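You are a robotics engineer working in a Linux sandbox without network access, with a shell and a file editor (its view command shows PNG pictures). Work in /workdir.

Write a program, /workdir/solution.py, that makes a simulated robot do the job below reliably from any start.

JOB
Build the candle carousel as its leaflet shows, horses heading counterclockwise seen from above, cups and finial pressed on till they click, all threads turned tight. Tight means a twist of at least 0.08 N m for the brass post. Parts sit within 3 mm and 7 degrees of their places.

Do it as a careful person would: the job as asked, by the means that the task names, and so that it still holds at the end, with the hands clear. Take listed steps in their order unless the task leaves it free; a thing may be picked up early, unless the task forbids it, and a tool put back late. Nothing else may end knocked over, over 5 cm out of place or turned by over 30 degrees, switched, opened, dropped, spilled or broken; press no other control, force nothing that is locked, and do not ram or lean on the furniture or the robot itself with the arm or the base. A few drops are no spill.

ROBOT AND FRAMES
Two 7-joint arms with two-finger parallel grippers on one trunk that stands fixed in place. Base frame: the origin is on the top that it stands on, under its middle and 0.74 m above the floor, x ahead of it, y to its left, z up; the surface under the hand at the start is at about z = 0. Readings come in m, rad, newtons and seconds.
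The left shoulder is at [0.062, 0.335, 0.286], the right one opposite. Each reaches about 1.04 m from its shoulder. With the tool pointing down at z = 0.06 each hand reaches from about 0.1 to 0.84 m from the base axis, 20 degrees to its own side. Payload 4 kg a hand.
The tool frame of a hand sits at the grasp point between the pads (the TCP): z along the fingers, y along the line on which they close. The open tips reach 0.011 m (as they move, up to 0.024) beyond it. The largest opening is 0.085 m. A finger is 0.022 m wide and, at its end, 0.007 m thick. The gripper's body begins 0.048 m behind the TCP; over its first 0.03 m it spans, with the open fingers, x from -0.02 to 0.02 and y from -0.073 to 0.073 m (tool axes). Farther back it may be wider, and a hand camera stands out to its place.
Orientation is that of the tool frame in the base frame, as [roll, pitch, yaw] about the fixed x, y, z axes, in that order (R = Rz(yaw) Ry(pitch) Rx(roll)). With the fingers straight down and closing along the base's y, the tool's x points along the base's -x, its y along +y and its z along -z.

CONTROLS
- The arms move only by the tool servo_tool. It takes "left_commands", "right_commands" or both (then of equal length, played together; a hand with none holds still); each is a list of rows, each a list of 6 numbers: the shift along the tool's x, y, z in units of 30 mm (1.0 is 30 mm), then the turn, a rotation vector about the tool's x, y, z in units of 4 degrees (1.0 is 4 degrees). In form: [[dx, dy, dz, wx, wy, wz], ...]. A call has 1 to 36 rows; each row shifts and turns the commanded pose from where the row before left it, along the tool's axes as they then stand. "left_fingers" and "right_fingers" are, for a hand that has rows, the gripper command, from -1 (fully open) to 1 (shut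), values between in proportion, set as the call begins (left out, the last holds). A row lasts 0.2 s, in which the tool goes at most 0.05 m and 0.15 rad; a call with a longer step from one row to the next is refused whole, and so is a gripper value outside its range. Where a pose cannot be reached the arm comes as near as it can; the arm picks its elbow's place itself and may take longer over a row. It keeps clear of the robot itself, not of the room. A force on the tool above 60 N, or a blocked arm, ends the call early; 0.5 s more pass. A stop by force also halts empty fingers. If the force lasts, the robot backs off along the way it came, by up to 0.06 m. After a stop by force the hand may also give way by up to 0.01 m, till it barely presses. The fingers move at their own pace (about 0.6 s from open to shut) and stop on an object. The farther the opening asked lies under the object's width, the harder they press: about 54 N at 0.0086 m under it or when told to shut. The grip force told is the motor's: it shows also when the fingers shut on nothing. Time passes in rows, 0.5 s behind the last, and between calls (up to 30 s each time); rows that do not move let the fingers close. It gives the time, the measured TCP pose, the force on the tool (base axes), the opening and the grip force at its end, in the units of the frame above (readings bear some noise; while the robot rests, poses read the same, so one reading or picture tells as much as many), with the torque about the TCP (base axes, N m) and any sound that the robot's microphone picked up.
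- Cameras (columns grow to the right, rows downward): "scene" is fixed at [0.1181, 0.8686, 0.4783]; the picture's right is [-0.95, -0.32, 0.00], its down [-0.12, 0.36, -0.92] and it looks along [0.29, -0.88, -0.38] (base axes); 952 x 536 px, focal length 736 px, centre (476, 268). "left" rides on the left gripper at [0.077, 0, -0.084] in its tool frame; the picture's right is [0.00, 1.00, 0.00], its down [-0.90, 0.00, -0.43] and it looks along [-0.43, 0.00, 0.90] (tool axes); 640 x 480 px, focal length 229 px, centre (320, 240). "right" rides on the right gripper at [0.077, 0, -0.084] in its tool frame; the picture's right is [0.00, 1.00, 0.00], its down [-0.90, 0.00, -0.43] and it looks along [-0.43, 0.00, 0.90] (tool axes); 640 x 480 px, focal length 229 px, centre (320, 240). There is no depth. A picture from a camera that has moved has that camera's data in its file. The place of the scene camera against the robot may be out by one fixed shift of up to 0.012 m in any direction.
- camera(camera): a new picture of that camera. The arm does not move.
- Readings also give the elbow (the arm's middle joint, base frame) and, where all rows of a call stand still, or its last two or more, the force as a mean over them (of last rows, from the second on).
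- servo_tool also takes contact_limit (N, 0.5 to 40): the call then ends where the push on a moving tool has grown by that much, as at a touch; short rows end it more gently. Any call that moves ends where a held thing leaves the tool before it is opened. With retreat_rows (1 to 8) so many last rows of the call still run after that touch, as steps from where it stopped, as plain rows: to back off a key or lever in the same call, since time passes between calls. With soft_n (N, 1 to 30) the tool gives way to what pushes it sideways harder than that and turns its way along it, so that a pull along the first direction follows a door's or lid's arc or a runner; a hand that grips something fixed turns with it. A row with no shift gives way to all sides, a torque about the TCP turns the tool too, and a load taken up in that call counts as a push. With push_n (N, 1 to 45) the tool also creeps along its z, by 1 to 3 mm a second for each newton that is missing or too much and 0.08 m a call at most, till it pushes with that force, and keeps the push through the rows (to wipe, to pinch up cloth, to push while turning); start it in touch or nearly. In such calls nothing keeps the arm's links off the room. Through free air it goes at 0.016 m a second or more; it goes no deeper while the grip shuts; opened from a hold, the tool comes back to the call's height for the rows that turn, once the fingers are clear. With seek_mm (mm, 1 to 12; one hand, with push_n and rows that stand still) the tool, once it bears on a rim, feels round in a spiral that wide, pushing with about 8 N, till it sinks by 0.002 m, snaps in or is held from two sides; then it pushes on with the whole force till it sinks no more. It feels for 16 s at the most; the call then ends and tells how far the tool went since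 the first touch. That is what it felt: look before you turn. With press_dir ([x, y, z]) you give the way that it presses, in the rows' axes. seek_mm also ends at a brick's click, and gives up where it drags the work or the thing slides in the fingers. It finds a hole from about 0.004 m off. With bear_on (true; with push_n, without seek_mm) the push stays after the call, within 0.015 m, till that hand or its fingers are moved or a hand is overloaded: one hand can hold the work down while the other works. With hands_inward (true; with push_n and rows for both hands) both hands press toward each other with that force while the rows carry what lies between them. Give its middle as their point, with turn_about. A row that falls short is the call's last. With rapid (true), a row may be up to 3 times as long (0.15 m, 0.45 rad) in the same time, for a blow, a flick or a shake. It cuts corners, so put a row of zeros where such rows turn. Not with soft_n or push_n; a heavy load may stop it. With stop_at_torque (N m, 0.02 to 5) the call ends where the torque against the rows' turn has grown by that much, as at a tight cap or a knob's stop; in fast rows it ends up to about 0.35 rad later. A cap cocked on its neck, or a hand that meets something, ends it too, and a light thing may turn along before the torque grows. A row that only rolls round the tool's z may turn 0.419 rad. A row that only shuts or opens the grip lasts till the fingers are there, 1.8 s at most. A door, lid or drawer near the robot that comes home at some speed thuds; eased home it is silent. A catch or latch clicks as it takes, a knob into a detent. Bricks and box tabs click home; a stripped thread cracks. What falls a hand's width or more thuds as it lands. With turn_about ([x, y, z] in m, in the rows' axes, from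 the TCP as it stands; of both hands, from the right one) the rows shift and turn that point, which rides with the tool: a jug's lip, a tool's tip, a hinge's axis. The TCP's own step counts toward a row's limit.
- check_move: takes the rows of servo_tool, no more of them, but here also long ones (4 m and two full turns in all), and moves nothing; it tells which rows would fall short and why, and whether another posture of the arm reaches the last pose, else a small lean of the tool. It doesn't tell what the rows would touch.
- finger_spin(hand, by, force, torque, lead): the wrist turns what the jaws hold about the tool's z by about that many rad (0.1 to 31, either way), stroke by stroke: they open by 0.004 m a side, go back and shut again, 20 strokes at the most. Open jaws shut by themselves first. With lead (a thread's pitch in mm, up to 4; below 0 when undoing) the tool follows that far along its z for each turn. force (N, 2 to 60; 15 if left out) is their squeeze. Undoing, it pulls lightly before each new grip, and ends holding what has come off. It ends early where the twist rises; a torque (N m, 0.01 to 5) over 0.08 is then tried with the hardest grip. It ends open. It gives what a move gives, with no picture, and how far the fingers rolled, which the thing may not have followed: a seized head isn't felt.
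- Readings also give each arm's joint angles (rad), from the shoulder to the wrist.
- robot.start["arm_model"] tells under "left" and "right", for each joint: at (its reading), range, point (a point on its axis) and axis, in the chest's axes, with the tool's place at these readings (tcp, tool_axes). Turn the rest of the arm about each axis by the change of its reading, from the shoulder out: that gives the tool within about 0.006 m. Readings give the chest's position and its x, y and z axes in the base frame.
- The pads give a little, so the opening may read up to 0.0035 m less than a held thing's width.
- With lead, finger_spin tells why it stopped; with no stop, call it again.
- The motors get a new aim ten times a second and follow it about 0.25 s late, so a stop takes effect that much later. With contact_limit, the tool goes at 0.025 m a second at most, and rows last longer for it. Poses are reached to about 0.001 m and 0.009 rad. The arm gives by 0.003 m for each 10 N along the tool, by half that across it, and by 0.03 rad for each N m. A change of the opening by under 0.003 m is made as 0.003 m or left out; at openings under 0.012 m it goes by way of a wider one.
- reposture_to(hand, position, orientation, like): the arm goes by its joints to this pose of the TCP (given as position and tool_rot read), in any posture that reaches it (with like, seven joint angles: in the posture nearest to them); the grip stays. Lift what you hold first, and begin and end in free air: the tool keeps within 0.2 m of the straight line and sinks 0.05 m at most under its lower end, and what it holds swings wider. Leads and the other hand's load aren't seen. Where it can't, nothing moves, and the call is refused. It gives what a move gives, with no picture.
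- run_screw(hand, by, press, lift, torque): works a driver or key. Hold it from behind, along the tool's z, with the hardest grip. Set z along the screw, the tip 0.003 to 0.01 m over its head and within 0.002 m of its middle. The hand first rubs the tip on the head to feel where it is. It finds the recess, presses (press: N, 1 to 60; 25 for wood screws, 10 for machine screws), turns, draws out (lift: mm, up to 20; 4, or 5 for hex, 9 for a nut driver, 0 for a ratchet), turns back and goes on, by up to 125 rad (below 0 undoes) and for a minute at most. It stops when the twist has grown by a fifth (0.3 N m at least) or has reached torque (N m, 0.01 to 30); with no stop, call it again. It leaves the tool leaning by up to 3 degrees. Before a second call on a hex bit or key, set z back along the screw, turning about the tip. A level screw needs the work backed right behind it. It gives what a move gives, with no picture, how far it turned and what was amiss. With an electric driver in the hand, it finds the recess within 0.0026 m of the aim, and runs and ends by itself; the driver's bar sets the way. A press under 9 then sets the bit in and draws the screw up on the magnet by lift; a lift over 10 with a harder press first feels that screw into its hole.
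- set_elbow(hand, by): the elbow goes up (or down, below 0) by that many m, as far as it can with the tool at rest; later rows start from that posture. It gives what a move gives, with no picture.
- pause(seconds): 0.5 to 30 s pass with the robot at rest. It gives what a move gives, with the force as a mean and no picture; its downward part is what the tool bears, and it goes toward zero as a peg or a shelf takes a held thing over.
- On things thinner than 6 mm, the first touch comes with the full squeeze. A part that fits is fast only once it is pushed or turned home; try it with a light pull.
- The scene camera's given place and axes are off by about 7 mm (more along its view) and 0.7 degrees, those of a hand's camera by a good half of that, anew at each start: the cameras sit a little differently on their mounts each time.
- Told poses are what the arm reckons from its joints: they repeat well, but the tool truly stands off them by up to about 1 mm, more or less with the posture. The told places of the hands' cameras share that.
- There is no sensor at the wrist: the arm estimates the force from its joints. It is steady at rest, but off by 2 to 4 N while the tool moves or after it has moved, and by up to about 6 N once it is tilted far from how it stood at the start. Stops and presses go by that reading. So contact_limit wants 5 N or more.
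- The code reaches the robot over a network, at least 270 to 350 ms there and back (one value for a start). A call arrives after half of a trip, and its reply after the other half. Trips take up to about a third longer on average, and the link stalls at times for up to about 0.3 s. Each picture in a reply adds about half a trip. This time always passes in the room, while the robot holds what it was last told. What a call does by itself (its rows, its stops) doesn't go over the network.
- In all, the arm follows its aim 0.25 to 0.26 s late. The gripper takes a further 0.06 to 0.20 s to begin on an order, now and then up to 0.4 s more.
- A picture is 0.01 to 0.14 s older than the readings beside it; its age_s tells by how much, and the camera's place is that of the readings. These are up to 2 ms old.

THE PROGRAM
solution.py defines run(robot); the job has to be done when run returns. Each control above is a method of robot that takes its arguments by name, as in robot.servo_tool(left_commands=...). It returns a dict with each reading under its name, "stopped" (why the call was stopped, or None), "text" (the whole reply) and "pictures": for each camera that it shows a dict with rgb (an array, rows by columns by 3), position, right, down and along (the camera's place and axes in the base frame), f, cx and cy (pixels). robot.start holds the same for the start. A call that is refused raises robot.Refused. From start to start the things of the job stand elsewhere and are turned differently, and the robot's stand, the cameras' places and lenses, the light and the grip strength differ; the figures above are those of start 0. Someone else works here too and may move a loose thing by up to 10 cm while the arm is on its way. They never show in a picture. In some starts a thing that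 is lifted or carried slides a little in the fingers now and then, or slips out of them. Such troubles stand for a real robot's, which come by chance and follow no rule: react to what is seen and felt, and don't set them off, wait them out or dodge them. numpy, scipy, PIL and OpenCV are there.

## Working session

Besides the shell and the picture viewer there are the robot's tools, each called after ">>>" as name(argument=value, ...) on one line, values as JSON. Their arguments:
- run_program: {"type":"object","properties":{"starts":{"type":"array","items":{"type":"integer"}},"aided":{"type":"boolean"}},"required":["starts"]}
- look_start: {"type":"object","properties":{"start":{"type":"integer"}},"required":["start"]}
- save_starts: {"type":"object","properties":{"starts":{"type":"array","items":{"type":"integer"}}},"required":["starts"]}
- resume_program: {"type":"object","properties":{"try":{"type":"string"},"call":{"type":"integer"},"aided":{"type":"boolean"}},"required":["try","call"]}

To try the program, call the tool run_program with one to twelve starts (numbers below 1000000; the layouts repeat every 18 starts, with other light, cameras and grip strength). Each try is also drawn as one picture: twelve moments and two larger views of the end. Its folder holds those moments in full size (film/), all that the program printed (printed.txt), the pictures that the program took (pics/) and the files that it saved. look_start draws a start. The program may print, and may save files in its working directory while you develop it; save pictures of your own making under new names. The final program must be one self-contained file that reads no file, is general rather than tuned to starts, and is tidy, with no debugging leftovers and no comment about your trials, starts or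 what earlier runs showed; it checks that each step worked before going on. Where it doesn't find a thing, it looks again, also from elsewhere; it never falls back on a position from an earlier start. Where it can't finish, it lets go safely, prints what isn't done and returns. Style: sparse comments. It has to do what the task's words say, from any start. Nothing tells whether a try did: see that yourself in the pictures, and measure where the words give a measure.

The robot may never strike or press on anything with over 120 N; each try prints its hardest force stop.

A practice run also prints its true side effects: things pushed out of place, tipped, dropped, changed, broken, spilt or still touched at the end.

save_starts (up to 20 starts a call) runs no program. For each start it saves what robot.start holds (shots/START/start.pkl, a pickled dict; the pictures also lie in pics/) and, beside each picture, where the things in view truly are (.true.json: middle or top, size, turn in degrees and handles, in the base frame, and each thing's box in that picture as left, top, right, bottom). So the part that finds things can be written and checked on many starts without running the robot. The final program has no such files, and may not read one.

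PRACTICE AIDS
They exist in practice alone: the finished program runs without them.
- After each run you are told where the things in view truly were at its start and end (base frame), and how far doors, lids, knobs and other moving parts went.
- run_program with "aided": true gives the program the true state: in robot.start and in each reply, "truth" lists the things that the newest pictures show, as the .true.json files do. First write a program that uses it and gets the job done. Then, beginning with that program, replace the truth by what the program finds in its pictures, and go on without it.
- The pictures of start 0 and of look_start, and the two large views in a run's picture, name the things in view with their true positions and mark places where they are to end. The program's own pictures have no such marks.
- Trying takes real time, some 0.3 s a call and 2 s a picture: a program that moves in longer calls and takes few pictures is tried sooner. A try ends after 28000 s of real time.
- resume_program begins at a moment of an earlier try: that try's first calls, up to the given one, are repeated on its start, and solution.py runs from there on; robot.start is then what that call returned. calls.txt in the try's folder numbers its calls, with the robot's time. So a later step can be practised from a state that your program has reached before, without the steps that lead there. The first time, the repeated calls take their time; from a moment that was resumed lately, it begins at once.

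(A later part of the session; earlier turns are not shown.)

View /workdir/v/a.png

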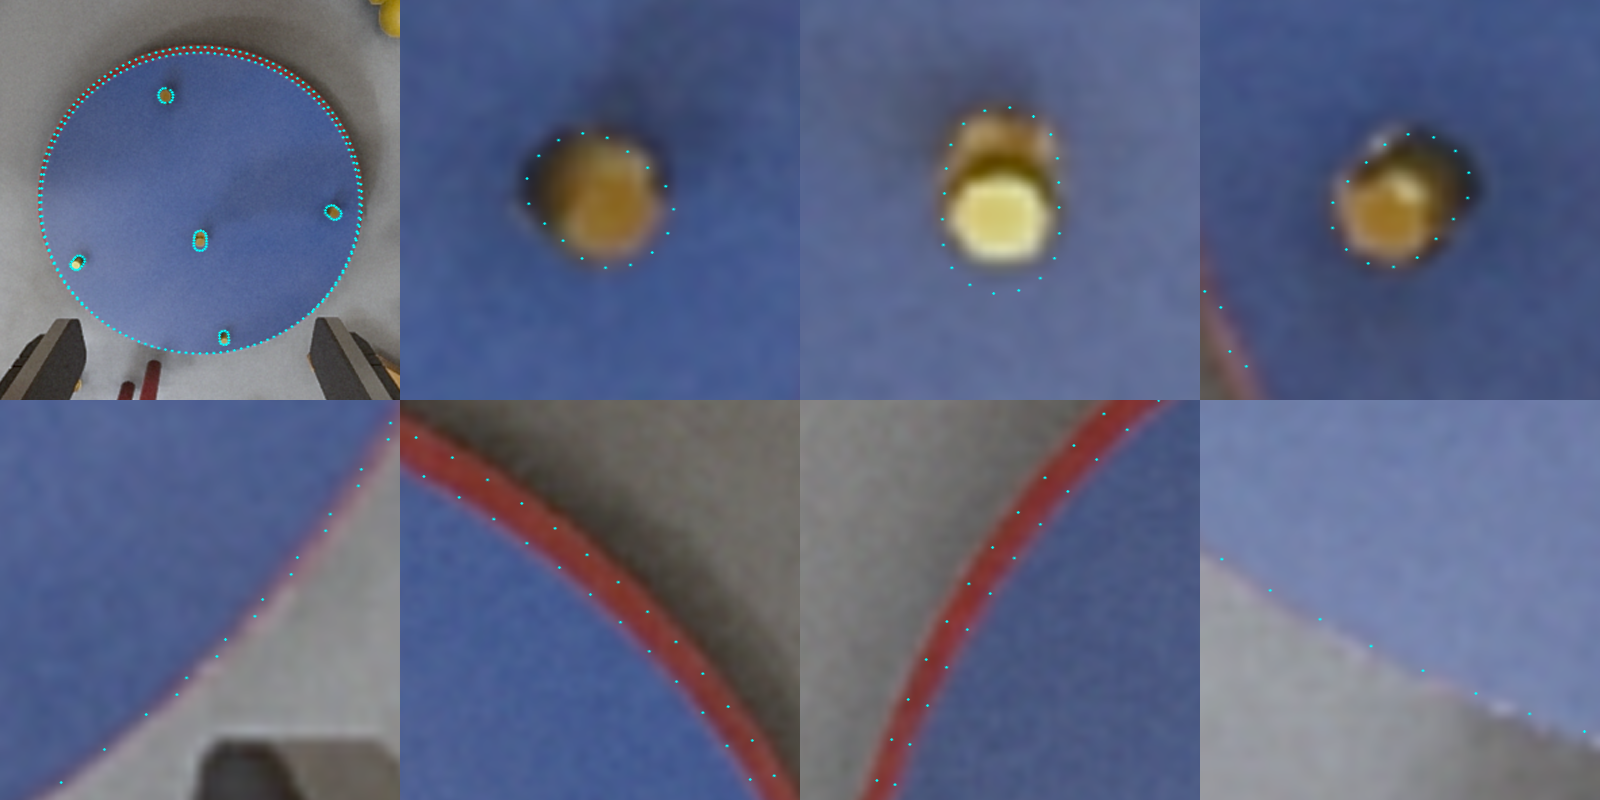

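```bash
cd /workdir && ls && wc -l src/*.py dev.py dims.py
```

```text
build.sh
dev.py
dims.py
exp
lib0.py
montage.py
pics
runs
shots
solution.py
src
start0
truth.pkl
v
  153 src/a_geom.py
   38 src/b_shapes.py
  112 src/c_arm.py
  248 src/d_vision.py
   34 dev.py
   15 dims.py
  600 total
```

```bash
cd /workdir && cat src/a_geom.py src/b_shapes.py src/c_arm.py
```

```text
"""Builds the candle carousel: cups, post, turntable, horses, candles, canopy, fan, finial."""
import itertools

import cv2
import numpy as np
from scipy import ndimage
from scipy.optimize import least_squares
from scipy.spatial import ConvexHull
from scipy.spatial.transform import Rotation

PI = np.pi
UP = np.array([0.0, 0.0, 1.0])
rad = np.radians
norm = np.linalg.norm


class Trouble(Exception):
    """A step did not work."""


# ---------------------------------------------------------------- geometry

def frame(position=(0, 0, 0), turn=(0, 0, 0)):
    pose = np.eye(4)
    pose[:3, :3] = Rotation.from_rotvec(np.array(turn, float)).as_matrix()
    pose[:3, 3] = position
    return pose


def spin(angle):
    return frame(turn=(0, 0, angle))


def upright(position, yaw=0.0):
    return frame(position, (0, 0, yaw))


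def tool_pose(position, yaw, tilt=0.0):
    """Fingers down, camera toward yaw; a positive tilt points the fingers toward yaw, camera on top."""
    return upright(position, yaw) @ frame(turn=(0, -tilt, 0)) @ frame(turn=(PI, 0, 0))


def inverse(pose):
    return np.linalg.inv(pose)


def apply(pose, points):
    return np.asarray(points, float) @ pose[:3, :3].T + pose[:3, 3]


def shifted(pose, shift):
    out = pose.copy()
    out[:3, 3] += shift
    return out


def rotvec(pose):
    return Rotation.from_matrix(pose[:3, :3]).as_rotvec()


def wrap(angle):
    return (angle + PI) % (2 * PI) - PI


def heading(vector):
    return np.arctan2(vector[1], vector[0])


def lean(pose):
    return np.arccos(np.clip(pose[2, 2], -1, 1))


def swing(start, end):
    """Rotation vector of the shortest turn between two unit vectors."""
    axis = np.cross(start, end)
    return axis / max(norm(axis), 1e-9) * np.arctan2(norm(axis), np.dot(start, end))


def ring(radius, z, sides, centre=(0, 0)):
    a = np.arange(sides) * 2 * PI / sides
    return np.stack([centre[0] + radius * np.cos(a), centre[1] + radius * np.sin(a), np.full(sides, z)], 1)


def lathe(profile, sides=24, centre=(0, 0)):
    """Corners of a convex solid of revolution, from (radius, z) pairs."""
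    return np.vstack([ring(r, z, sides, centre) for r, z in profile])


def cylinder(radius, low, high, sides=24, centre=(0, 0)):
    return lathe([(radius, low), (radius, high)], sides, centre)


def box(x, y, z):
    return np.array(list(itertools.product(x, y, z)), float)


def slab(outline, half):
    """An outline in x, z, drawn out along y."""
    return np.array([(x, y, z) for x, z in outline for y in (-half, half)], float)


class Shape:
    """A union of coloured convex solids, each given by its corners."""

    def __init__(self, solids, scale=0.001):
        self.colours = [colour for colour, _ in solids]
        self.corners = [np.asarray(corners, float) * scale for _, corners in solids]
        self.hulls = [ConvexHull(corners) for corners in self.corners]
        planes = [np.unique(np.round(hull.equations, 7), axis=0) for hull in self.hulls]
        self.first = np.cumsum([0] + [len(p) for p in planes[:-1]])
        self.planes = np.vstack(planes).astype(np.float32)
        self.all_corners = np.vstack(self.corners)
        self.low, self.high = self.all_corners.min(0), self.all_corners.max(0)
        self.middle = (self.low + self.high) / 2
        self.radius = norm(self.all_corners - self.middle, axis=1).max()
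        self.skins = {}

    def distances(self, points):
        """Lower bound of the distance from each point to each solid."""
        offsets = points.astype(np.float32) @ self.planes[:, :3].T + self.planes[:, 3]
        return np.maximum.reduceat(offsets, self.first, axis=1)

    def clearance(self, pose, points, reach=0.03):
        local = (points - pose[:3, 3]) @ pose[:3, :3]
        local = local[((local > self.low - reach) & (local < self.high + reach)).all(1)]
        return min(reach, self.distances(local).min()) if len(local) else reach

    def cast(self, origin, rays):
        """Distance to, and number of, the first solid that each ray meets."""
        height = self.planes[:, :3] @ origin.astype(np.float32) + self.planes[:, 3]
        slope = rays.astype(np.float32) @ self.planes[:, :3].T
        slope[np.abs(slope) < 1e-9] = 1e-9
        t = -height / slope
        enter = np.maximum.reduceat(np.where(slope < 0, t, -np.inf), self.first, axis=1)
        leave = np.minimum.reduceat(np.where(slope > 0, t, np.inf), self.first, axis=1)
        enter[(enter >= leave) | (enter <= 0)] = np.inf
        return enter.min(1), enter.argmin(1)

    def skin(self, spacing):
        """Points over the outer surface."""
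        if spacing not in self.skins:
            points = []
            for hull in self.hulls:
                for a, b, c in hull.points[hull.simplices]:
                    n = int(np.ceil(max(norm(a - b), norm(b - c), norm(c - a)) / spacing * 1.5))
                    i, j = np.triu_indices(n + 1)
                    points.append(a + np.outer(i / n, b - a) + np.outer(1 - j / n, c - a))
            points = np.vstack(points)
            points = points[np.argsort(-norm(points - self.middle, axis=1))]
            points = points[np.unique(np.round(points / spacing), axis=0, return_index=True)[1]]
            self.skins[spacing] = points[self.distances(points).min(1) > -0.0005]
        return self.skins[spacing]


# ---------------------------------------------------------------- shapes, in mm

def tip_reach(opening):
    """How far the fingertips stand beyond the TCP, in m."""
    return 0.024 - 0.0572 + np.sqrt(0.0572 ** 2 - (opening / 2 - 0.006) ** 2)


def hand_shape(opening, made={}):
    gap = round(opening * 500)
    if gap not in made:
        tip = tip_reach(gap / 500) * 1000
        knuckle = (63 + gap * 0.24, -66 - gap * 0.55)

        def link(outline, half):
            return np.array([(x, y, z) for y, z in outline for x in (-half, half)])

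        finger = [box((-11, 11), (gap, gap + 7.5), (tip - 38, tip)),
                  box((-8.5, 8.5), (gap + 7, gap + 14.5), (tip - 40, tip - 6)),
                  link([(gap + 2, tip - 37), (gap + 17, tip - 36), (gap + 31, tip - 42), (gap + 31, tip - 52),
                        (gap + 2, tip - 48)], 13.5),
                  link([(gap + 1, tip - 42), (gap + 13, tip - 44), (20, -82), (7, -78)], 19),
                  link([(gap + 19, tip - 48), (gap + 31, tip - 46), (knuckle[0], knuckle[1] + 5),
                        (knuckle[0], knuckle[1] - 6), (30, -95)], 16)]
        body = [link([(-15, -48), (15, -48), (40, -80), (40, -102), (-40, -102), (-40, -80)], 17),
                cylinder(39, -165, -99, 12), cylinder(47, -350, -160, 12),
                slab([(62, -100), (87, -83), (101, -105), (78, -118)], 14),
                slab([(35, -108), (70, -97), (72, -108), (35, -122)], 8),
                box((30, 76), (-46, 46), (-167, -134)), box((-56, -28), (-22, 22), (-121, -82))]
        made[gap] = Shape([('black', s) for s in finger + [s * (1, -1, 1) for s in finger] + body])
    return made[gap]


MAST = Shape([('black', cylinder(52, 0, 50, 12)), ('black', cylinder(40, 50, 92, 12)),
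              ('black', box((-130, 66), (-27, 27), (88, 116))),
              ('black', np.vstack([ring(22, 100, 8), ring(22, 800, 8, (-210, 0))]))])
PEDESTAL = Shape([('white', cylinder(48, 0, 200, 12)), ('white', cylinder(70, 200, 335, 12))])


# ---------------------------------------------------------------- arms

UPPER_ARM, FOREARM, WRIST = 0.4208, 0.3144, 0.3099
ROW_SHIFT, ROW_TURN = 0.03, rad(4)


def lean_and_yaw(pose):
    tip = swing(-UP, pose[:3, 2])
    return tip, heading((frame(turn=-tip) @ pose)[:3, 0])


def blend(start, end, turns=0, step=0.02):
    """Poses along the straight line, with so many extra full turns about the vertical."""
    (tip0, yaw0), (tip1, yaw1) = lean_and_yaw(start), lean_and_yaw(end)
    yaw = wrap(yaw1 - yaw0) + 2 * PI * turns
    shift = end[:3, 3] - start[:3, 3]
    n = int(np.ceil(max(norm(shift) / step, (abs(yaw) + norm(tip1 - tip0)) / 0.13, 1)))
    return [frame(start[:3, 3] + s * shift, tip0 + s * (tip1 - tip0)) @ tool_pose((0, 0, 0), yaw0 + s * yaw)
            for s in np.arange(1, n + 1) / n]


def rows_through(start, poses):
    rows = []
    for pose in poses:
        step = inverse(start) @ pose
        rows.append([float(v) for v in np.r_[step[:3, 3] / ROW_SHIFT, rotvec(step) / ROW_TURN]])
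        start = pose
    return rows


class Arm:
    def __init__(self, robot, side, readings):
        self.robot, self.side, self.readings = robot, side, readings
        self.sign = 1 if side == 'left' else -1
        foot = np.array(robot.start['arm_model'][side]['point'][0])
        self.shoulder = np.r_[foot[:2], robot.start['chest position'][2]]
        self.aim = self.pose

    def reading(self, name):
        return np.array(self.readings[f'{self.side}_{name}'], float)

    @property
    def pose(self):
        return frame(self.reading('position'), Rotation.from_euler('xyz', self.reading('tool_rot')).as_rotvec())

    @property
    def opening(self):
        return float(self.reading('width'))

    def posture(self, poses):
        """For each pose with the elbow up: elbow, wrist, the three wrist angles, and the room to the limits."""
        poses = np.asarray(poses).reshape(-1, 4, 4)
        wrist = poses[:, :3, 3] - WRIST * poses[:, :3, 2]
        out = wrist - self.shoulder
        span = norm(out, axis=1)
        bend = np.arccos(np.clip((span ** 2 - UPPER_ARM ** 2 - FOREARM ** 2) / (2 * UPPER_ARM * FOREARM), -1, 1))
        dip = np.arccos(out[:, 2] / span) + np.arctan2(UPPER_ARM * np.sin(bend), FOREARM + UPPER_ARM * np.cos(bend))
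        azimuth = np.arctan2(out[:, 1], out[:, 0])
        forearm = Rotation.from_euler('ZY', np.stack([azimuth, dip], 1)).as_matrix()
        m = forearm.transpose(0, 2, 1) @ poses[:, :3, :3]
        angles = np.stack([np.arctan2(m[:, 1, 2], m[:, 0, 2]), np.arccos(np.clip(m[:, 2, 2], -1, 1)),
                           np.arctan2(-m[:, 2, 1], m[:, 2, 0])], 1)
        room = np.min([(span - 0.248) * 10, (0.725 - span) * 10, (np.hypot(out[:, 0], out[:, 1]) - 0.08) * 10,
                       2.4 - np.abs(azimuth), 2.7 - np.abs(angles[:, 0]), 2.0 - angles[:, 1], angles[:, 1] - 0.15,
                       3.0 - np.abs(angles[:, 2])], axis=0)
        return wrist - FOREARM * forearm[:, :, 2], wrist, angles, room

    def room(self, poses):
        return self.posture(poses)[3]

    def bones(self, elbow, wrist):
        s = np.linspace(0, 1, 9)[:, None]
        return np.vstack([self.shoulder + s * (elbow - self.shoulder), elbow + s * (wrist - elbow)])

    def take(self, reply):
        self.readings.update({k: v for k, v in reply.items() if k.startswith(('left_', 'right_', 'time'))})
        return reply

    def servo(self, poses, opening=None, **options):
        """Runs through the poses; returns the last reply, early if a call was stopped."""
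        if opening is not None:
            options[f'{self.side}_fingers'] = float(np.clip(1 - opening / 0.0425, -1, 1))
        for i in range(0, len(poses), 36):
            rows = rows_through(self.pose, poses[i:i + 36])
            reply = self.take(self.robot.servo_tool(**{f'{self.side}_commands': rows}, **options))
            if reply['stopped']:
                break
        return reply

    def line(self, goal, step=0.02, **options):
        return self.servo(blend(self.pose, goal, step=step), **options)

    def reaches(self, poses):
        picked = [poses[int(i)] for i in np.linspace(0, len(poses) - 1, min(len(poses), 36)).round()]
        reply = self.robot.check_move(**{f'{self.side}_commands': rows_through(self.pose, picked)})
        return 'fall short' not in reply['text']

    def plain_joints(self, pose):
        """Joint angles with the elbow up, for an upright tool."""
        elbow, wrist, angles, _ = (v[0] for v in self.posture(pose))
        azimuth = heading(wrist - self.shoulder)
        upper, fore = apply(spin(-azimuth), [elbow - self.shoulder, wrist - elbow])
        rise = np.arctan2(upper[0], upper[2])
        bend = np.arctan2(fore[0], fore[2]) - rise
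        return np.array([-azimuth * self.sign, rise, 0, bend % (2 * PI), 0, angles[1], angles[2] * self.sign])

    def reposture(self, pose):
        orientation = Rotation.from_matrix(pose[:3, :3]).as_euler('xyz')
        self.take(self.robot.reposture_to(hand=self.side, position=pose[:3, 3].tolist(),
                                          orientation=orientation.tolist(), like=self.plain_joints(pose).tolist()))
```

```bash
cd /workdir && cat src/d_vision.py dev.py dims.py exp/collect.py build.sh
```

```text
# ---------------------------------------------------------------- vision

COLOURS = ['none', 'black', 'white', 'red', 'blue', 'green', 'gold', 'shade']


class Thing:
    def __init__(self, kind, pose, shape=None):
        self.kind, self.pose = kind, pose
        self.shape = shape or SHAPES[kind]
        self.placed = False

    @property
    def middle(self):
        return apply(self.pose, self.shape.middle)

    def at(self, pose):
        return Thing(self.kind, pose, self.shape)


def ramp(value, low, high):
    return np.clip((value - low) / (high - low), 0, 1)


def camera_pose(picture):
    axes = np.array([picture['right'], picture['down'], picture['along']], float).T
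    return frame(picture['position'], Rotation.from_matrix(axes).as_rotvec())


def colour_maps(rgb):
    """The picture balanced on the grey top, and how well each pixel fits each colour."""
    rgb = rgb.astype(np.float32)
    few = rgb[:330:4, ::4].reshape(-1, 3) + 1
    few = few[(few.min(1) > 35) & (few.max(1) < 245)]
    tint = np.log(few[:, [0, 2]] / few[:, [1]])
    cast, level = np.array([0.08, -0.04]), 110.0
    for width in (0.35, 0.2, 0.12, 0.08):
        grey = norm(tint - cast, axis=1) < width
        if grey.sum() > 50:
            cast, level = np.median(tint[grey], axis=0), np.median(few[grey, 1])
    rgb *= (110 / level / np.exp([cast[0], 0, cast[1]])).astype(np.float32)
    r, g, b = cv2.split(cv2.GaussianBlur(rgb, (0, 0), 0.6))
    total = r + g + b + 25
    warm, yellow, light = (r - g) / total, (g - b) / total, np.log(total / 355)
    plain = 1 - ramp(np.hypot(warm, yellow), 0.05, 0.10)
    around = cv2.GaussianBlur(light * plain, (0, 0), 18) / (cv2.GaussianBlur(plain, (0, 0), 18) + 1e-3)
    return rgb, {'red': ramp(warm - 0.7 * np.maximum(yellow, 0), 0.10, 0.24),
                 'gold': ramp(yellow, 0.05, 0.13) * ramp(warm - yellow, 0.14, 0.06),
                 'blue': ramp(-yellow, 0.04, 0.13) * ramp(-warm, -0.02, 0.02),
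                 'green': ramp(-warm, 0.02, 0.08) * ramp(yellow, -0.03, 0.02),
                 'white': ramp(light - around, -0.05, 0.25) * (1 - ramp(np.hypot(warm, yellow), 0.08, 0.14)),
                 'black': ramp(light, -0.4, -0.9), 'shade': -light, 'plain': plain}


class View:
    """A picture from a hand's camera; the lens holds that camera's measured offset."""

    def __init__(self, picture, lens, opening):
        self.told, self.lens = camera_pose(picture), lens
        self.f, self.centre = picture['f'], np.array([picture['cx'], picture['cy']])
        self.rgb, self.maps = colour_maps(picture['rgb'])
        self.size = np.array(self.rgb.shape[1::-1])
        self.hand = Thing('hand', self.told @ inverse(lens.mount), hand_shape(opening))

    @property
    def pose(self):
        return self.told @ self.lens.offset

    def project(self, points, pose=None):
        pose = self.pose if pose is None else pose
        local = (points - pose[:3, 3]) @ pose[:3, :3]
        return self.centre + self.f * local[..., :2] / np.maximum(local[..., 2:], 0.005)

    def inside(self, pixels, border=2):
        return ((pixels > border) & (pixels < self.size - 1 - border)).all(-1)

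    def rays(self, pixels):
        local = np.c_[(pixels - self.centre) / self.f, np.ones(len(pixels))]
        return local / norm(local, axis=1)[:, None] @ self.pose[:3, :3].T

    def render(self, things, pixels):
        """For each pixel the number of the thing seen (or -1), its colour and its distance."""
        rays, eye = self.rays(pixels), self.pose[:3, 3]
        owner, colour, depth = np.full(len(rays), -1), np.zeros(len(rays), int), np.full(len(rays), np.inf)
        for number, thing in enumerate(things):
            toward = thing.middle - eye
            near = np.flatnonzero(toward @ toward - (rays @ toward) ** 2 < thing.shape.radius ** 2)
            if len(near):
                distance, solid = thing.shape.cast(apply(inverse(thing.pose), eye), rays[near] @ thing.pose[:3, :3])
                hit = distance < depth[near]
                owner[near[hit]], depth[near[hit]] = number, distance[hit]
                colour[near[hit]] = np.array([COLOURS.index(c) for c in thing.shape.colours])[solid[hit]]
        return owner, colour, depth

    def sample(self, image, pixels):
        flat = pixels.reshape(-1, 2).T[::-1]
        if image.ndim == 2:
            return ndimage.map_coordinates(image, flat, order=1, mode='nearest').reshape(pixels.shape[:-1])
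        return np.stack([self.sample(image[..., c], pixels) for c in range(3)], -1)


class Lens:
    def __init__(self, mount):
        self.mount, self.offset = mount, np.eye(4)


def outline(thing, view, others):
    """Visible points on the thing's colour borders: own coordinates, pixels, outward normals, colours."""
    found = []
    for colour, corners in zip(thing.shape.colours, thing.shape.corners):
        pixels = view.project(apply(thing.pose, corners))
        if not view.inside(pixels, -200).any():
            continue
        order = cv2.convexHull(pixels.astype(np.float32), returnPoints=False)[:, 0]
        order = np.r_[order, order[0]]
        sides = np.diff(pixels[order], axis=0)
        way = np.r_[0, np.cumsum(norm(sides, axis=1))]
        count = int(np.clip(way[-1] / 2, 6, 140))
        at = (np.arange(count) + 0.5) * way[-1] / count
        k = np.clip(np.searchsorted(way, at) - 1, 0, len(sides) - 1)
        share = ((at - way[k]) / (way[k + 1] - way[k]))[:, None]
        normals = sides[k][:, ::-1] * (1, -1) / norm(sides[k], axis=1)[:, None]
        found.append(np.c_[corners[order[k]] * (1 - share) + corners[order[k + 1]] * share, normals,
                           np.full(count, COLOURS.index(colour))])
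    if not found:
        return np.zeros((0, 3)), np.zeros((0, 2)), np.zeros((0, 2)), np.zeros(0, int)
    found = np.vstack(found)
    points, normals, colours = found[:, :3], found[:, 3:5], found[:, 5].astype(int)
    world = apply(thing.pose, points)
    pixels, distance = view.project(world), norm(world - view.pose[:3, 3], axis=1)
    owner, colour, depth = (v.reshape(4, -1) for v in view.render(
        [thing, view.hand] + others, np.vstack([pixels + t * normals for t in (-0.5, -2, 1, 3)])))
    seen = (view.inside(pixels, 4) & (owner[0] == 0) & (colour[0] == colours) & (owner[1] != 1)
            & (depth[0] > distance - 0.008) & (colour[2] != colours) & (colour[3] != colours)
            & ((owner[2:] <= 0) | (depth[2:] > distance - 0.002)).all(0))
    return points[seen], pixels[seen], normals[seen], colours[seen]


def find_edges(view, pixels, normals, colours, reach):
    """Where each colour ends along its normal, and how clearly."""
    steps = np.arange(-reach - 3, reach + 3.01, 0.5)
    line = pixels[:, None] + steps[:, None] * normals[:, None]
    side = normals[:, None, ::-1] * (0.8, -0.8)
    profile = np.zeros(line.shape[:2])
    for colour in np.unique(colours):
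        k = colours == colour
        profile[k] = sum(view.sample(view.maps[COLOURS[colour]], line[k] + s * side[k]) for s in (-1, 0, 1)) / 3
    profile[colours == COLOURS.index('shade')] *= 3
    fall = np.minimum(profile[:, 3:-9] - profile[:, 9:-3], 1.5)
    best = (fall * np.exp(-0.5 * (steps[6:-6] / (reach + 1)) ** 2)).argmax(1)
    rows = np.arange(len(best))
    strength, offset = fall[rows, best], steps[6:-6][best]
    window = np.linspace(-2, 2, 9)
    for _ in range(2):
        rgb = view.sample(view.rgb, pixels[:, None] + (offset[:, None] + window)[..., None] * normals[:, None])
        change = np.einsum('ijk,ik->ij', np.diff(rgb, axis=1), rgb[:, -1] - rgb[:, 0]).clip(0) ** 2 + 1e-6
        offset = offset + (change @ (window[1:] - 0.25) / change.sum(1)).clip(-0.75, 0.75)
    return offset, ramp(strength, 0.2, 0.6)


def match(thing, view, others, reach):
    points, pixels, normals, colours = outline(thing, view, others)
    offset, weight = find_edges(view, pixels, normals, colours, reach) if len(points) else (np.zeros(0),) * 2
    return points, normals, (pixels * normals).sum(1) + offset, weight


def misses(view, camera, pose, matched):
    points, normals, target, weight = matched
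    return ((view.project(apply(pose, points), camera) * normals).sum(1) - target) * weight


def fit(thing, views, others, doubt, reaches=(6, 3, 2), pivot=None):
    """The pose whose outline best meets the pictures' edges. Doubt: shifts and turns along the pivot's axes."""
    doubt = np.array(doubt, float)
    free = np.flatnonzero(doubt)
    pivot = frame(thing.pose[:3, 3]) if pivot is None else pivot
    inner = inverse(pivot) @ thing.pose

    def posed(x):
        change = np.zeros(6)
        change[free] = x * doubt[free]
        return pivot @ frame(change[:3], change[3:]) @ inner

    x = np.zeros(len(free))
    for reach in reaches:
        pairs = [(view, view.pose, match(thing.at(posed(x)), view, others, reach)) for view in views]

        def cost(x):
            pose = posed(x)
            return np.concatenate([misses(view, camera, pose, m) for view, camera, m in pairs] + [x * 0.7])

        x = least_squares(cost, x, loss='cauchy', f_scale=0.25 * reach, max_nfev=12).x
    return posed(x)


def agreement(thing, view, others):
    """How well the picture's colours cover the thing and end at its outline (0 to 1), and how much is seen."""
    corners = view.project(apply(thing.pose, thing.shape.all_corners))
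    pad = max(2.5, 0.004 * view.f / norm(thing.middle - view.pose[:3, 3]))
    low, high = np.maximum(corners.min(0) - pad, 0), np.minimum(corners.max(0) + pad, view.size - 1)
    if (high - low).min() < 3 or (thing.middle - view.pose[:3, 3]) @ view.pose[:3, 2] < 0.03:
        return 0.0, 0.0
    step = max(1.0, np.sqrt(np.prod(high - low) / 1200))
    grid = np.stack(np.meshgrid(np.arange(low[0], high[0], step), np.arange(low[1], high[1], step)), -1)
    pixels = grid.reshape(-1, 2)
    whole = view.render([thing], pixels)[0] == 0
    near = ndimage.distance_transform_edt(~whole.reshape(grid.shape[:2])).ravel() <= max(pad / step, 1)
    owner, colour, _ = view.render([thing, view.hand] + others, pixels[near])
    total = weights = 0.0
    for name in set(thing.shape.colours) - {'shade'}:
        same = (colour == COLOURS.index(name)) | ((colour == COLOURS.index('shade')) & (name == 'gold'))
        mine, clear = (owner == 0) & same, (owner <= 0) | ((owner > 1) & ~same & ~whole[near])
        if mine.any():
            seen = view.sample(view.maps[name], pixels[near])
            weight = np.sqrt(mine.sum()) * (0.3 if name == 'white' else 1)
            total += weight * seen[mine].sum() / (mine.sum() + seen[clear & ~mine].sum())
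            weights += weight
    in_frame = view.inside(corners, 0).mean()
    return total / max(weights, 1e-9), in_frame * (owner == 0).sum() / max(whole.sum(), 1)


def score(thing, views, others):
    """Mean agreement over the views that show the thing."""
    quality, seen = np.array([agreement(thing, view, others) for view in views]).T
    return float(quality @ seen ** 2 / (seen @ seen + 0.02))


def calibrate(lens, views, base, others, reaches=(14, 8, 4, 2, 2)):
    """Finds the camera's offset on its mount from views of the base taken all round."""
    doubt = np.array([0.004] * 3 + [0.008] * 3 + [0.01, 0.01, 0.05])
    start, x = base.pose, np.zeros(9)

    def posed(x):
        v = x * doubt
        return frame(v[:3], v[3:6]), shifted(start, (v[6], v[7], 0)) @ spin(v[8])

    for reach in reaches:
        pairs = [(view, match(base, view, others, reach)) for view in views]

        def cost(x):
            offset, pose = posed(x)
            return np.concatenate([misses(view, view.told @ offset, pose, m) for view, m in pairs] + [x * 0.7])

        result = least_squares(cost, x, loss='cauchy', f_scale=0.3 * reach, max_nfev=15)
        x = result.x
        lens.offset, base.pose = posed(x)
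    return float(np.median(np.abs(result.fun)))

import glob,pickle,os,sys,time
for f in sorted(glob.glob('/workdir/src/*.py')): exec(compile(open(f).read(),f,'exec'))
TRUTH=pickle.load(open('/workdir/truth.pkl','rb'))
def shots(s):
    L=pickle.load(open(glob.glob(f'/workdir/runs/00[789]_start{s}/shots.pkl')[0] if isinstance(s,int) else s,'rb'))
    for e in L: e['rgb']=cv2.imdecode(e['png'],1)
    return L
def grid(ims,cols):
    h=max(i.shape[0] for i in ims); w=max(i.shape[1] for i in ims)
    M=np.zeros((-(-len(ims)//cols)*h,cols*w,3),np.uint8)
    for k,i in enumerate(ims): r,c=divmod(k,cols); M[r*h:r*h+i.shape[0],c*w:c*w+i.shape[1]]=i
    return M
def save(ims,cols,name='a'): cv2.imwrite(f'/workdir/v/{name}.png',grid(ims,cols)[:,:,::-1])
MOUNT=np.eye(4); MOUNT[:3,:3]=np.array([[0,1,0],[-0.9028,0,-0.43],[-0.43,0,0.9028]]).T; MOUNT[:3,3]=[0.077,0,-0.084]
KIND={'carousel base':'base','carousel turntable':'turntable','carousel horse':'horse','striped canopy':'canopy','wooden fan':'fan','short red candle':'candle','brass post':'post','yellow finial':'finial','candle cup':'cup'}
def true_pose(t):
    k=KIND[t['name']]; c=np.array(t['centre']); yaw=rad(t['yaw'])
    if t['tilt']<5: return upright((c[0],c[1],c[2]-t['size'][2]/2),yaw)
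    return None
def load(s):
    L=shots(s); lens={}
    for side in('left','right'):
        ms=[inverse(e['tool'])@camera_pose(e) for e in L if e['side']==side]
        if ms: lens[side]=Lens(frame(np.mean([m[:3,3] for m in ms],0),np.mean([rotvec(m) for m in ms],0)))
    for e in L: e['view']=View(e,lens[e['side']],e['opening'])
    return L,lens
def overlay(view,things,focus,others=(),zoom=None,size=300,reach=2,gamma=0.75):
    px=view.project(apply(focus.pose,focus.shape.all_corners)); c=(px.min(0)+px.max(0))/2; h=max((px.max(0)-px.min(0)).max()*0.62,16) if zoom is None else zoom
    k=size/2/h; A=np.array([[k,0,size/2-k*c[0]],[0,k,size/2-k*c[1]]])
    im=cv2.warpAffine((255*np.clip(view.rgb/255,0,1)**gamma).astype(np.uint8),A,(size,size),flags=cv2.INTER_CUBIC)
    for t in things:
        _,p,n,col=outline(t,view,[o for o in others if o is not t])
        for q in p: cv2.circle(im,tuple(np.round((A@np.r_[q,1])*16).astype(int)),12,(0,255,255),-1,cv2.LINE_AA,4)
    return im
from dev import *
# parametric shapes for dimension fitting
def base(d): return [('red',lathe([(d['R'],0),(d['R'],d['h1']),(d['R2'],d['h2'])],96)),('blue',cylinder(d['Rb'],d['h2']-0.1,d['h'],96))]+[('gold',cylinder(d['rs'],d['h'],d['hs'],12,d['Rs']*np.array([np.cos(a),np.sin(a)]))) for a in PI/4+np.arange(4)*PI/2]+[('gold',cylinder(d['rc'],d['h'],32,12))]
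D0=dict(R=106,h1=14,R2=104,h2=17.5,Rb=103,h=18,rs=3.5,hs=26,Rs=85,rc=4)
SHAPES={'base':Shape(base(D0))}
import builtins,dev; dev.SHAPES=SHAPES
if __name__=='__main__':
  L,lens=load(0)
  t=[t for t in TRUTH[0] if t['name']=='carousel base'][0]
  b=Thing('base',true_pose(t))
  V=[e['view'] for e in L if e['side']=='left' and e['tag']=='roll']
  t0=time.time(); print(calibrate(lens['left'],V,b,[]),time.time()-t0,lens['left'].offset[:3,3]*1000,np.degrees(rotvec(lens['left'].offset)),b.pose[:3,3])
  st=Thing('x',b.pose,Shape([base(D0)[2]])); ce=Thing('x',b.pose,Shape([base(D0)[-1]]))
  rim=lambda a: Thing('x',b.pose,Shape([('red',box((-9,9),(-9,9),(0,18))+np.array([104*np.cos(a),104*np.sin(a),0]))]))
  save([overlay(V[4],[b],b,size=400),overlay(V[4],[b],st,size=400),overlay(V[5],[b],ce,size=400),overlay(V[6],[b],st,size=400)]+[overlay(V[4],[b],rim(a),size=400) for a in(0,1.5,3,4.7)],4)

import pickle,builtins
LOG=open('log.txt','w')
def print(*a): builtins.print(*a,file=LOG,flush=True)
def run(robot):
    rd=dict(robot.start); arms={s:Arm(robot,s,rd) for s in('left','right')}
    log=[]
    def move(a,goal):
        best=None
        for k in (0,1,-1):
            path=blend(a.pose,goal,k,step=0.04)
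            ang=a.posture([a.pose]+path)[2]
            q7=float(a.reading('joint angles')[6])*a.sign
            end=q7+np.unwrap(ang[:,2])[-1]-ang[0,2]
            if best is None or abs(end)<best[0]: best=(abs(end),path)
        r=a.servo(best[1])
        e,w,ang,room=a.posture(a.pose)
        print(a.side,np.round(goal[:3,3],3),'err',np.round(norm(a.pose[:3,3]-goal[:3,3])*1000,1),'q',a.reading('joint angles'),'pred',np.round(ang[0],2),'elbow',np.round(e[0]-a.reading('elbow'),3),r['stopped'] or '')
    def shot(a,tag):
        r=robot.camera(camera=a.side); p=r['pictures'][a.side]
        log.append(dict(side=a.side,tag=tag,tool=a.pose,opening=a.opening,truth=r.get('truth'),**{k:v for k,v in p.items() if k!='rgb'},png=cv2.imencode('.png',p['rgb'])[1]))
    base=[t for t in robot.start['truth'] if t['name']=='carousel base'][0]['centre']
    for a in arms.values():
        a.line(shifted(a.pose,(0,0,0.36-a.pose[2,3])))
    park=lambda a: tool_pose((0.3,0.6*a.sign,0.36),rad(45)*a.sign)
    for a in (arms['right'],arms['left']):
        a.reposture(park(a)); print(a.reading('joint angles'),np.round(a.plain_joints(park(a)),2))
    if robot.start['left_position'][1]<0.089 and robot.start['left_position'][1]>0.088:
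        a=arms['left']; g=tool_pose((0.35,0.4,0.3),0.3)
        a.line(g,step=0.04)
        def e(): return np.round((a.pose[:3,3]-g[:3,3])*1000,1),np.round(np.degrees(rotvec(a.pose@inverse(g))),2)
        print('after move',e())
        for i in range(3): a.take(robot.servo_tool(left_commands=[[0]*6])); print('zero row',e())
        a.take(robot.pause(seconds=1)); print('pause',e())
        for i in range(4): a.line(g); print('correct',e())
        for i in range(6):
            g=shifted(g,(0.0005,0,0)); a.take(robot.servo_tool(left_commands=[[float(v) for v in np.r_[g[:3,:3].T@[0.0005,0,0]/0.03,0,0,0]]])); print('step',e())
        for i in range(4):
            g=shifted(g,(0,0.01*(-1)**i,-0.01)); a.servo(blend(a.pose,g,step=0.004)+[g]*2); print('slow',e())
    for a in arms.values():
        ys=(0.72,0.52,0.32,0.12) if a.sign>0 else (-0.62,-0.44,-0.26,-0.08)
        for y in ys: move(a,tool_pose((0.47,y,0.30),0)); shot(a,'survey')
        for y in ys[::-1]: move(a,tool_pose((0.24,y,0.30),0)); shot(a,'survey')
        az=heading(np.array(base)-a.shoulder)
        d=norm((np.array(base)-a.shoulder)[:2])
        c=a.shoulder+np.array([np.cos(az),np.sin(az),0])*min(d,0.68)
        move(a,tool_pose((c[0]-0.03,c[1]-0.03*a.sign*0,0.24),az)) if d<0.68 else move(a,tool_pose((c[0]-0.03,c[1]-0.06,0.24),az))
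        for yaw,z in ((-2.2,0.2),(-0.75,0.2),(0.75,0.2),(2.2,0.2)):
            if d>0.68: z=0.19
            move(a,tool_pose((c[0],c[1],z),az+yaw)); shot(a,'roll')
        if d<0.68:
            for yaw in (1.5,0,-1.5):
                move(a,tool_pose((c[0],c[1],0.13),az+yaw)); shot(a,'roll')
        for w in (0.05,0.02):
            a.servo([a.pose]*3,opening=w); shot(a,'fingers')
        a.line(shifted(a.pose,(0,-0.03*(d>0.68),0.24-a.pose[2,3])),opening=0.085)
        move(a,park(a))
    pickle.dump(log,open('shots.pkl','wb'))
#!/bin/bash
cd /workdir
cat src/*.py "$@" > solution.py
python3 -c "import ast;ast.parse(open('solution.py').read())"
```

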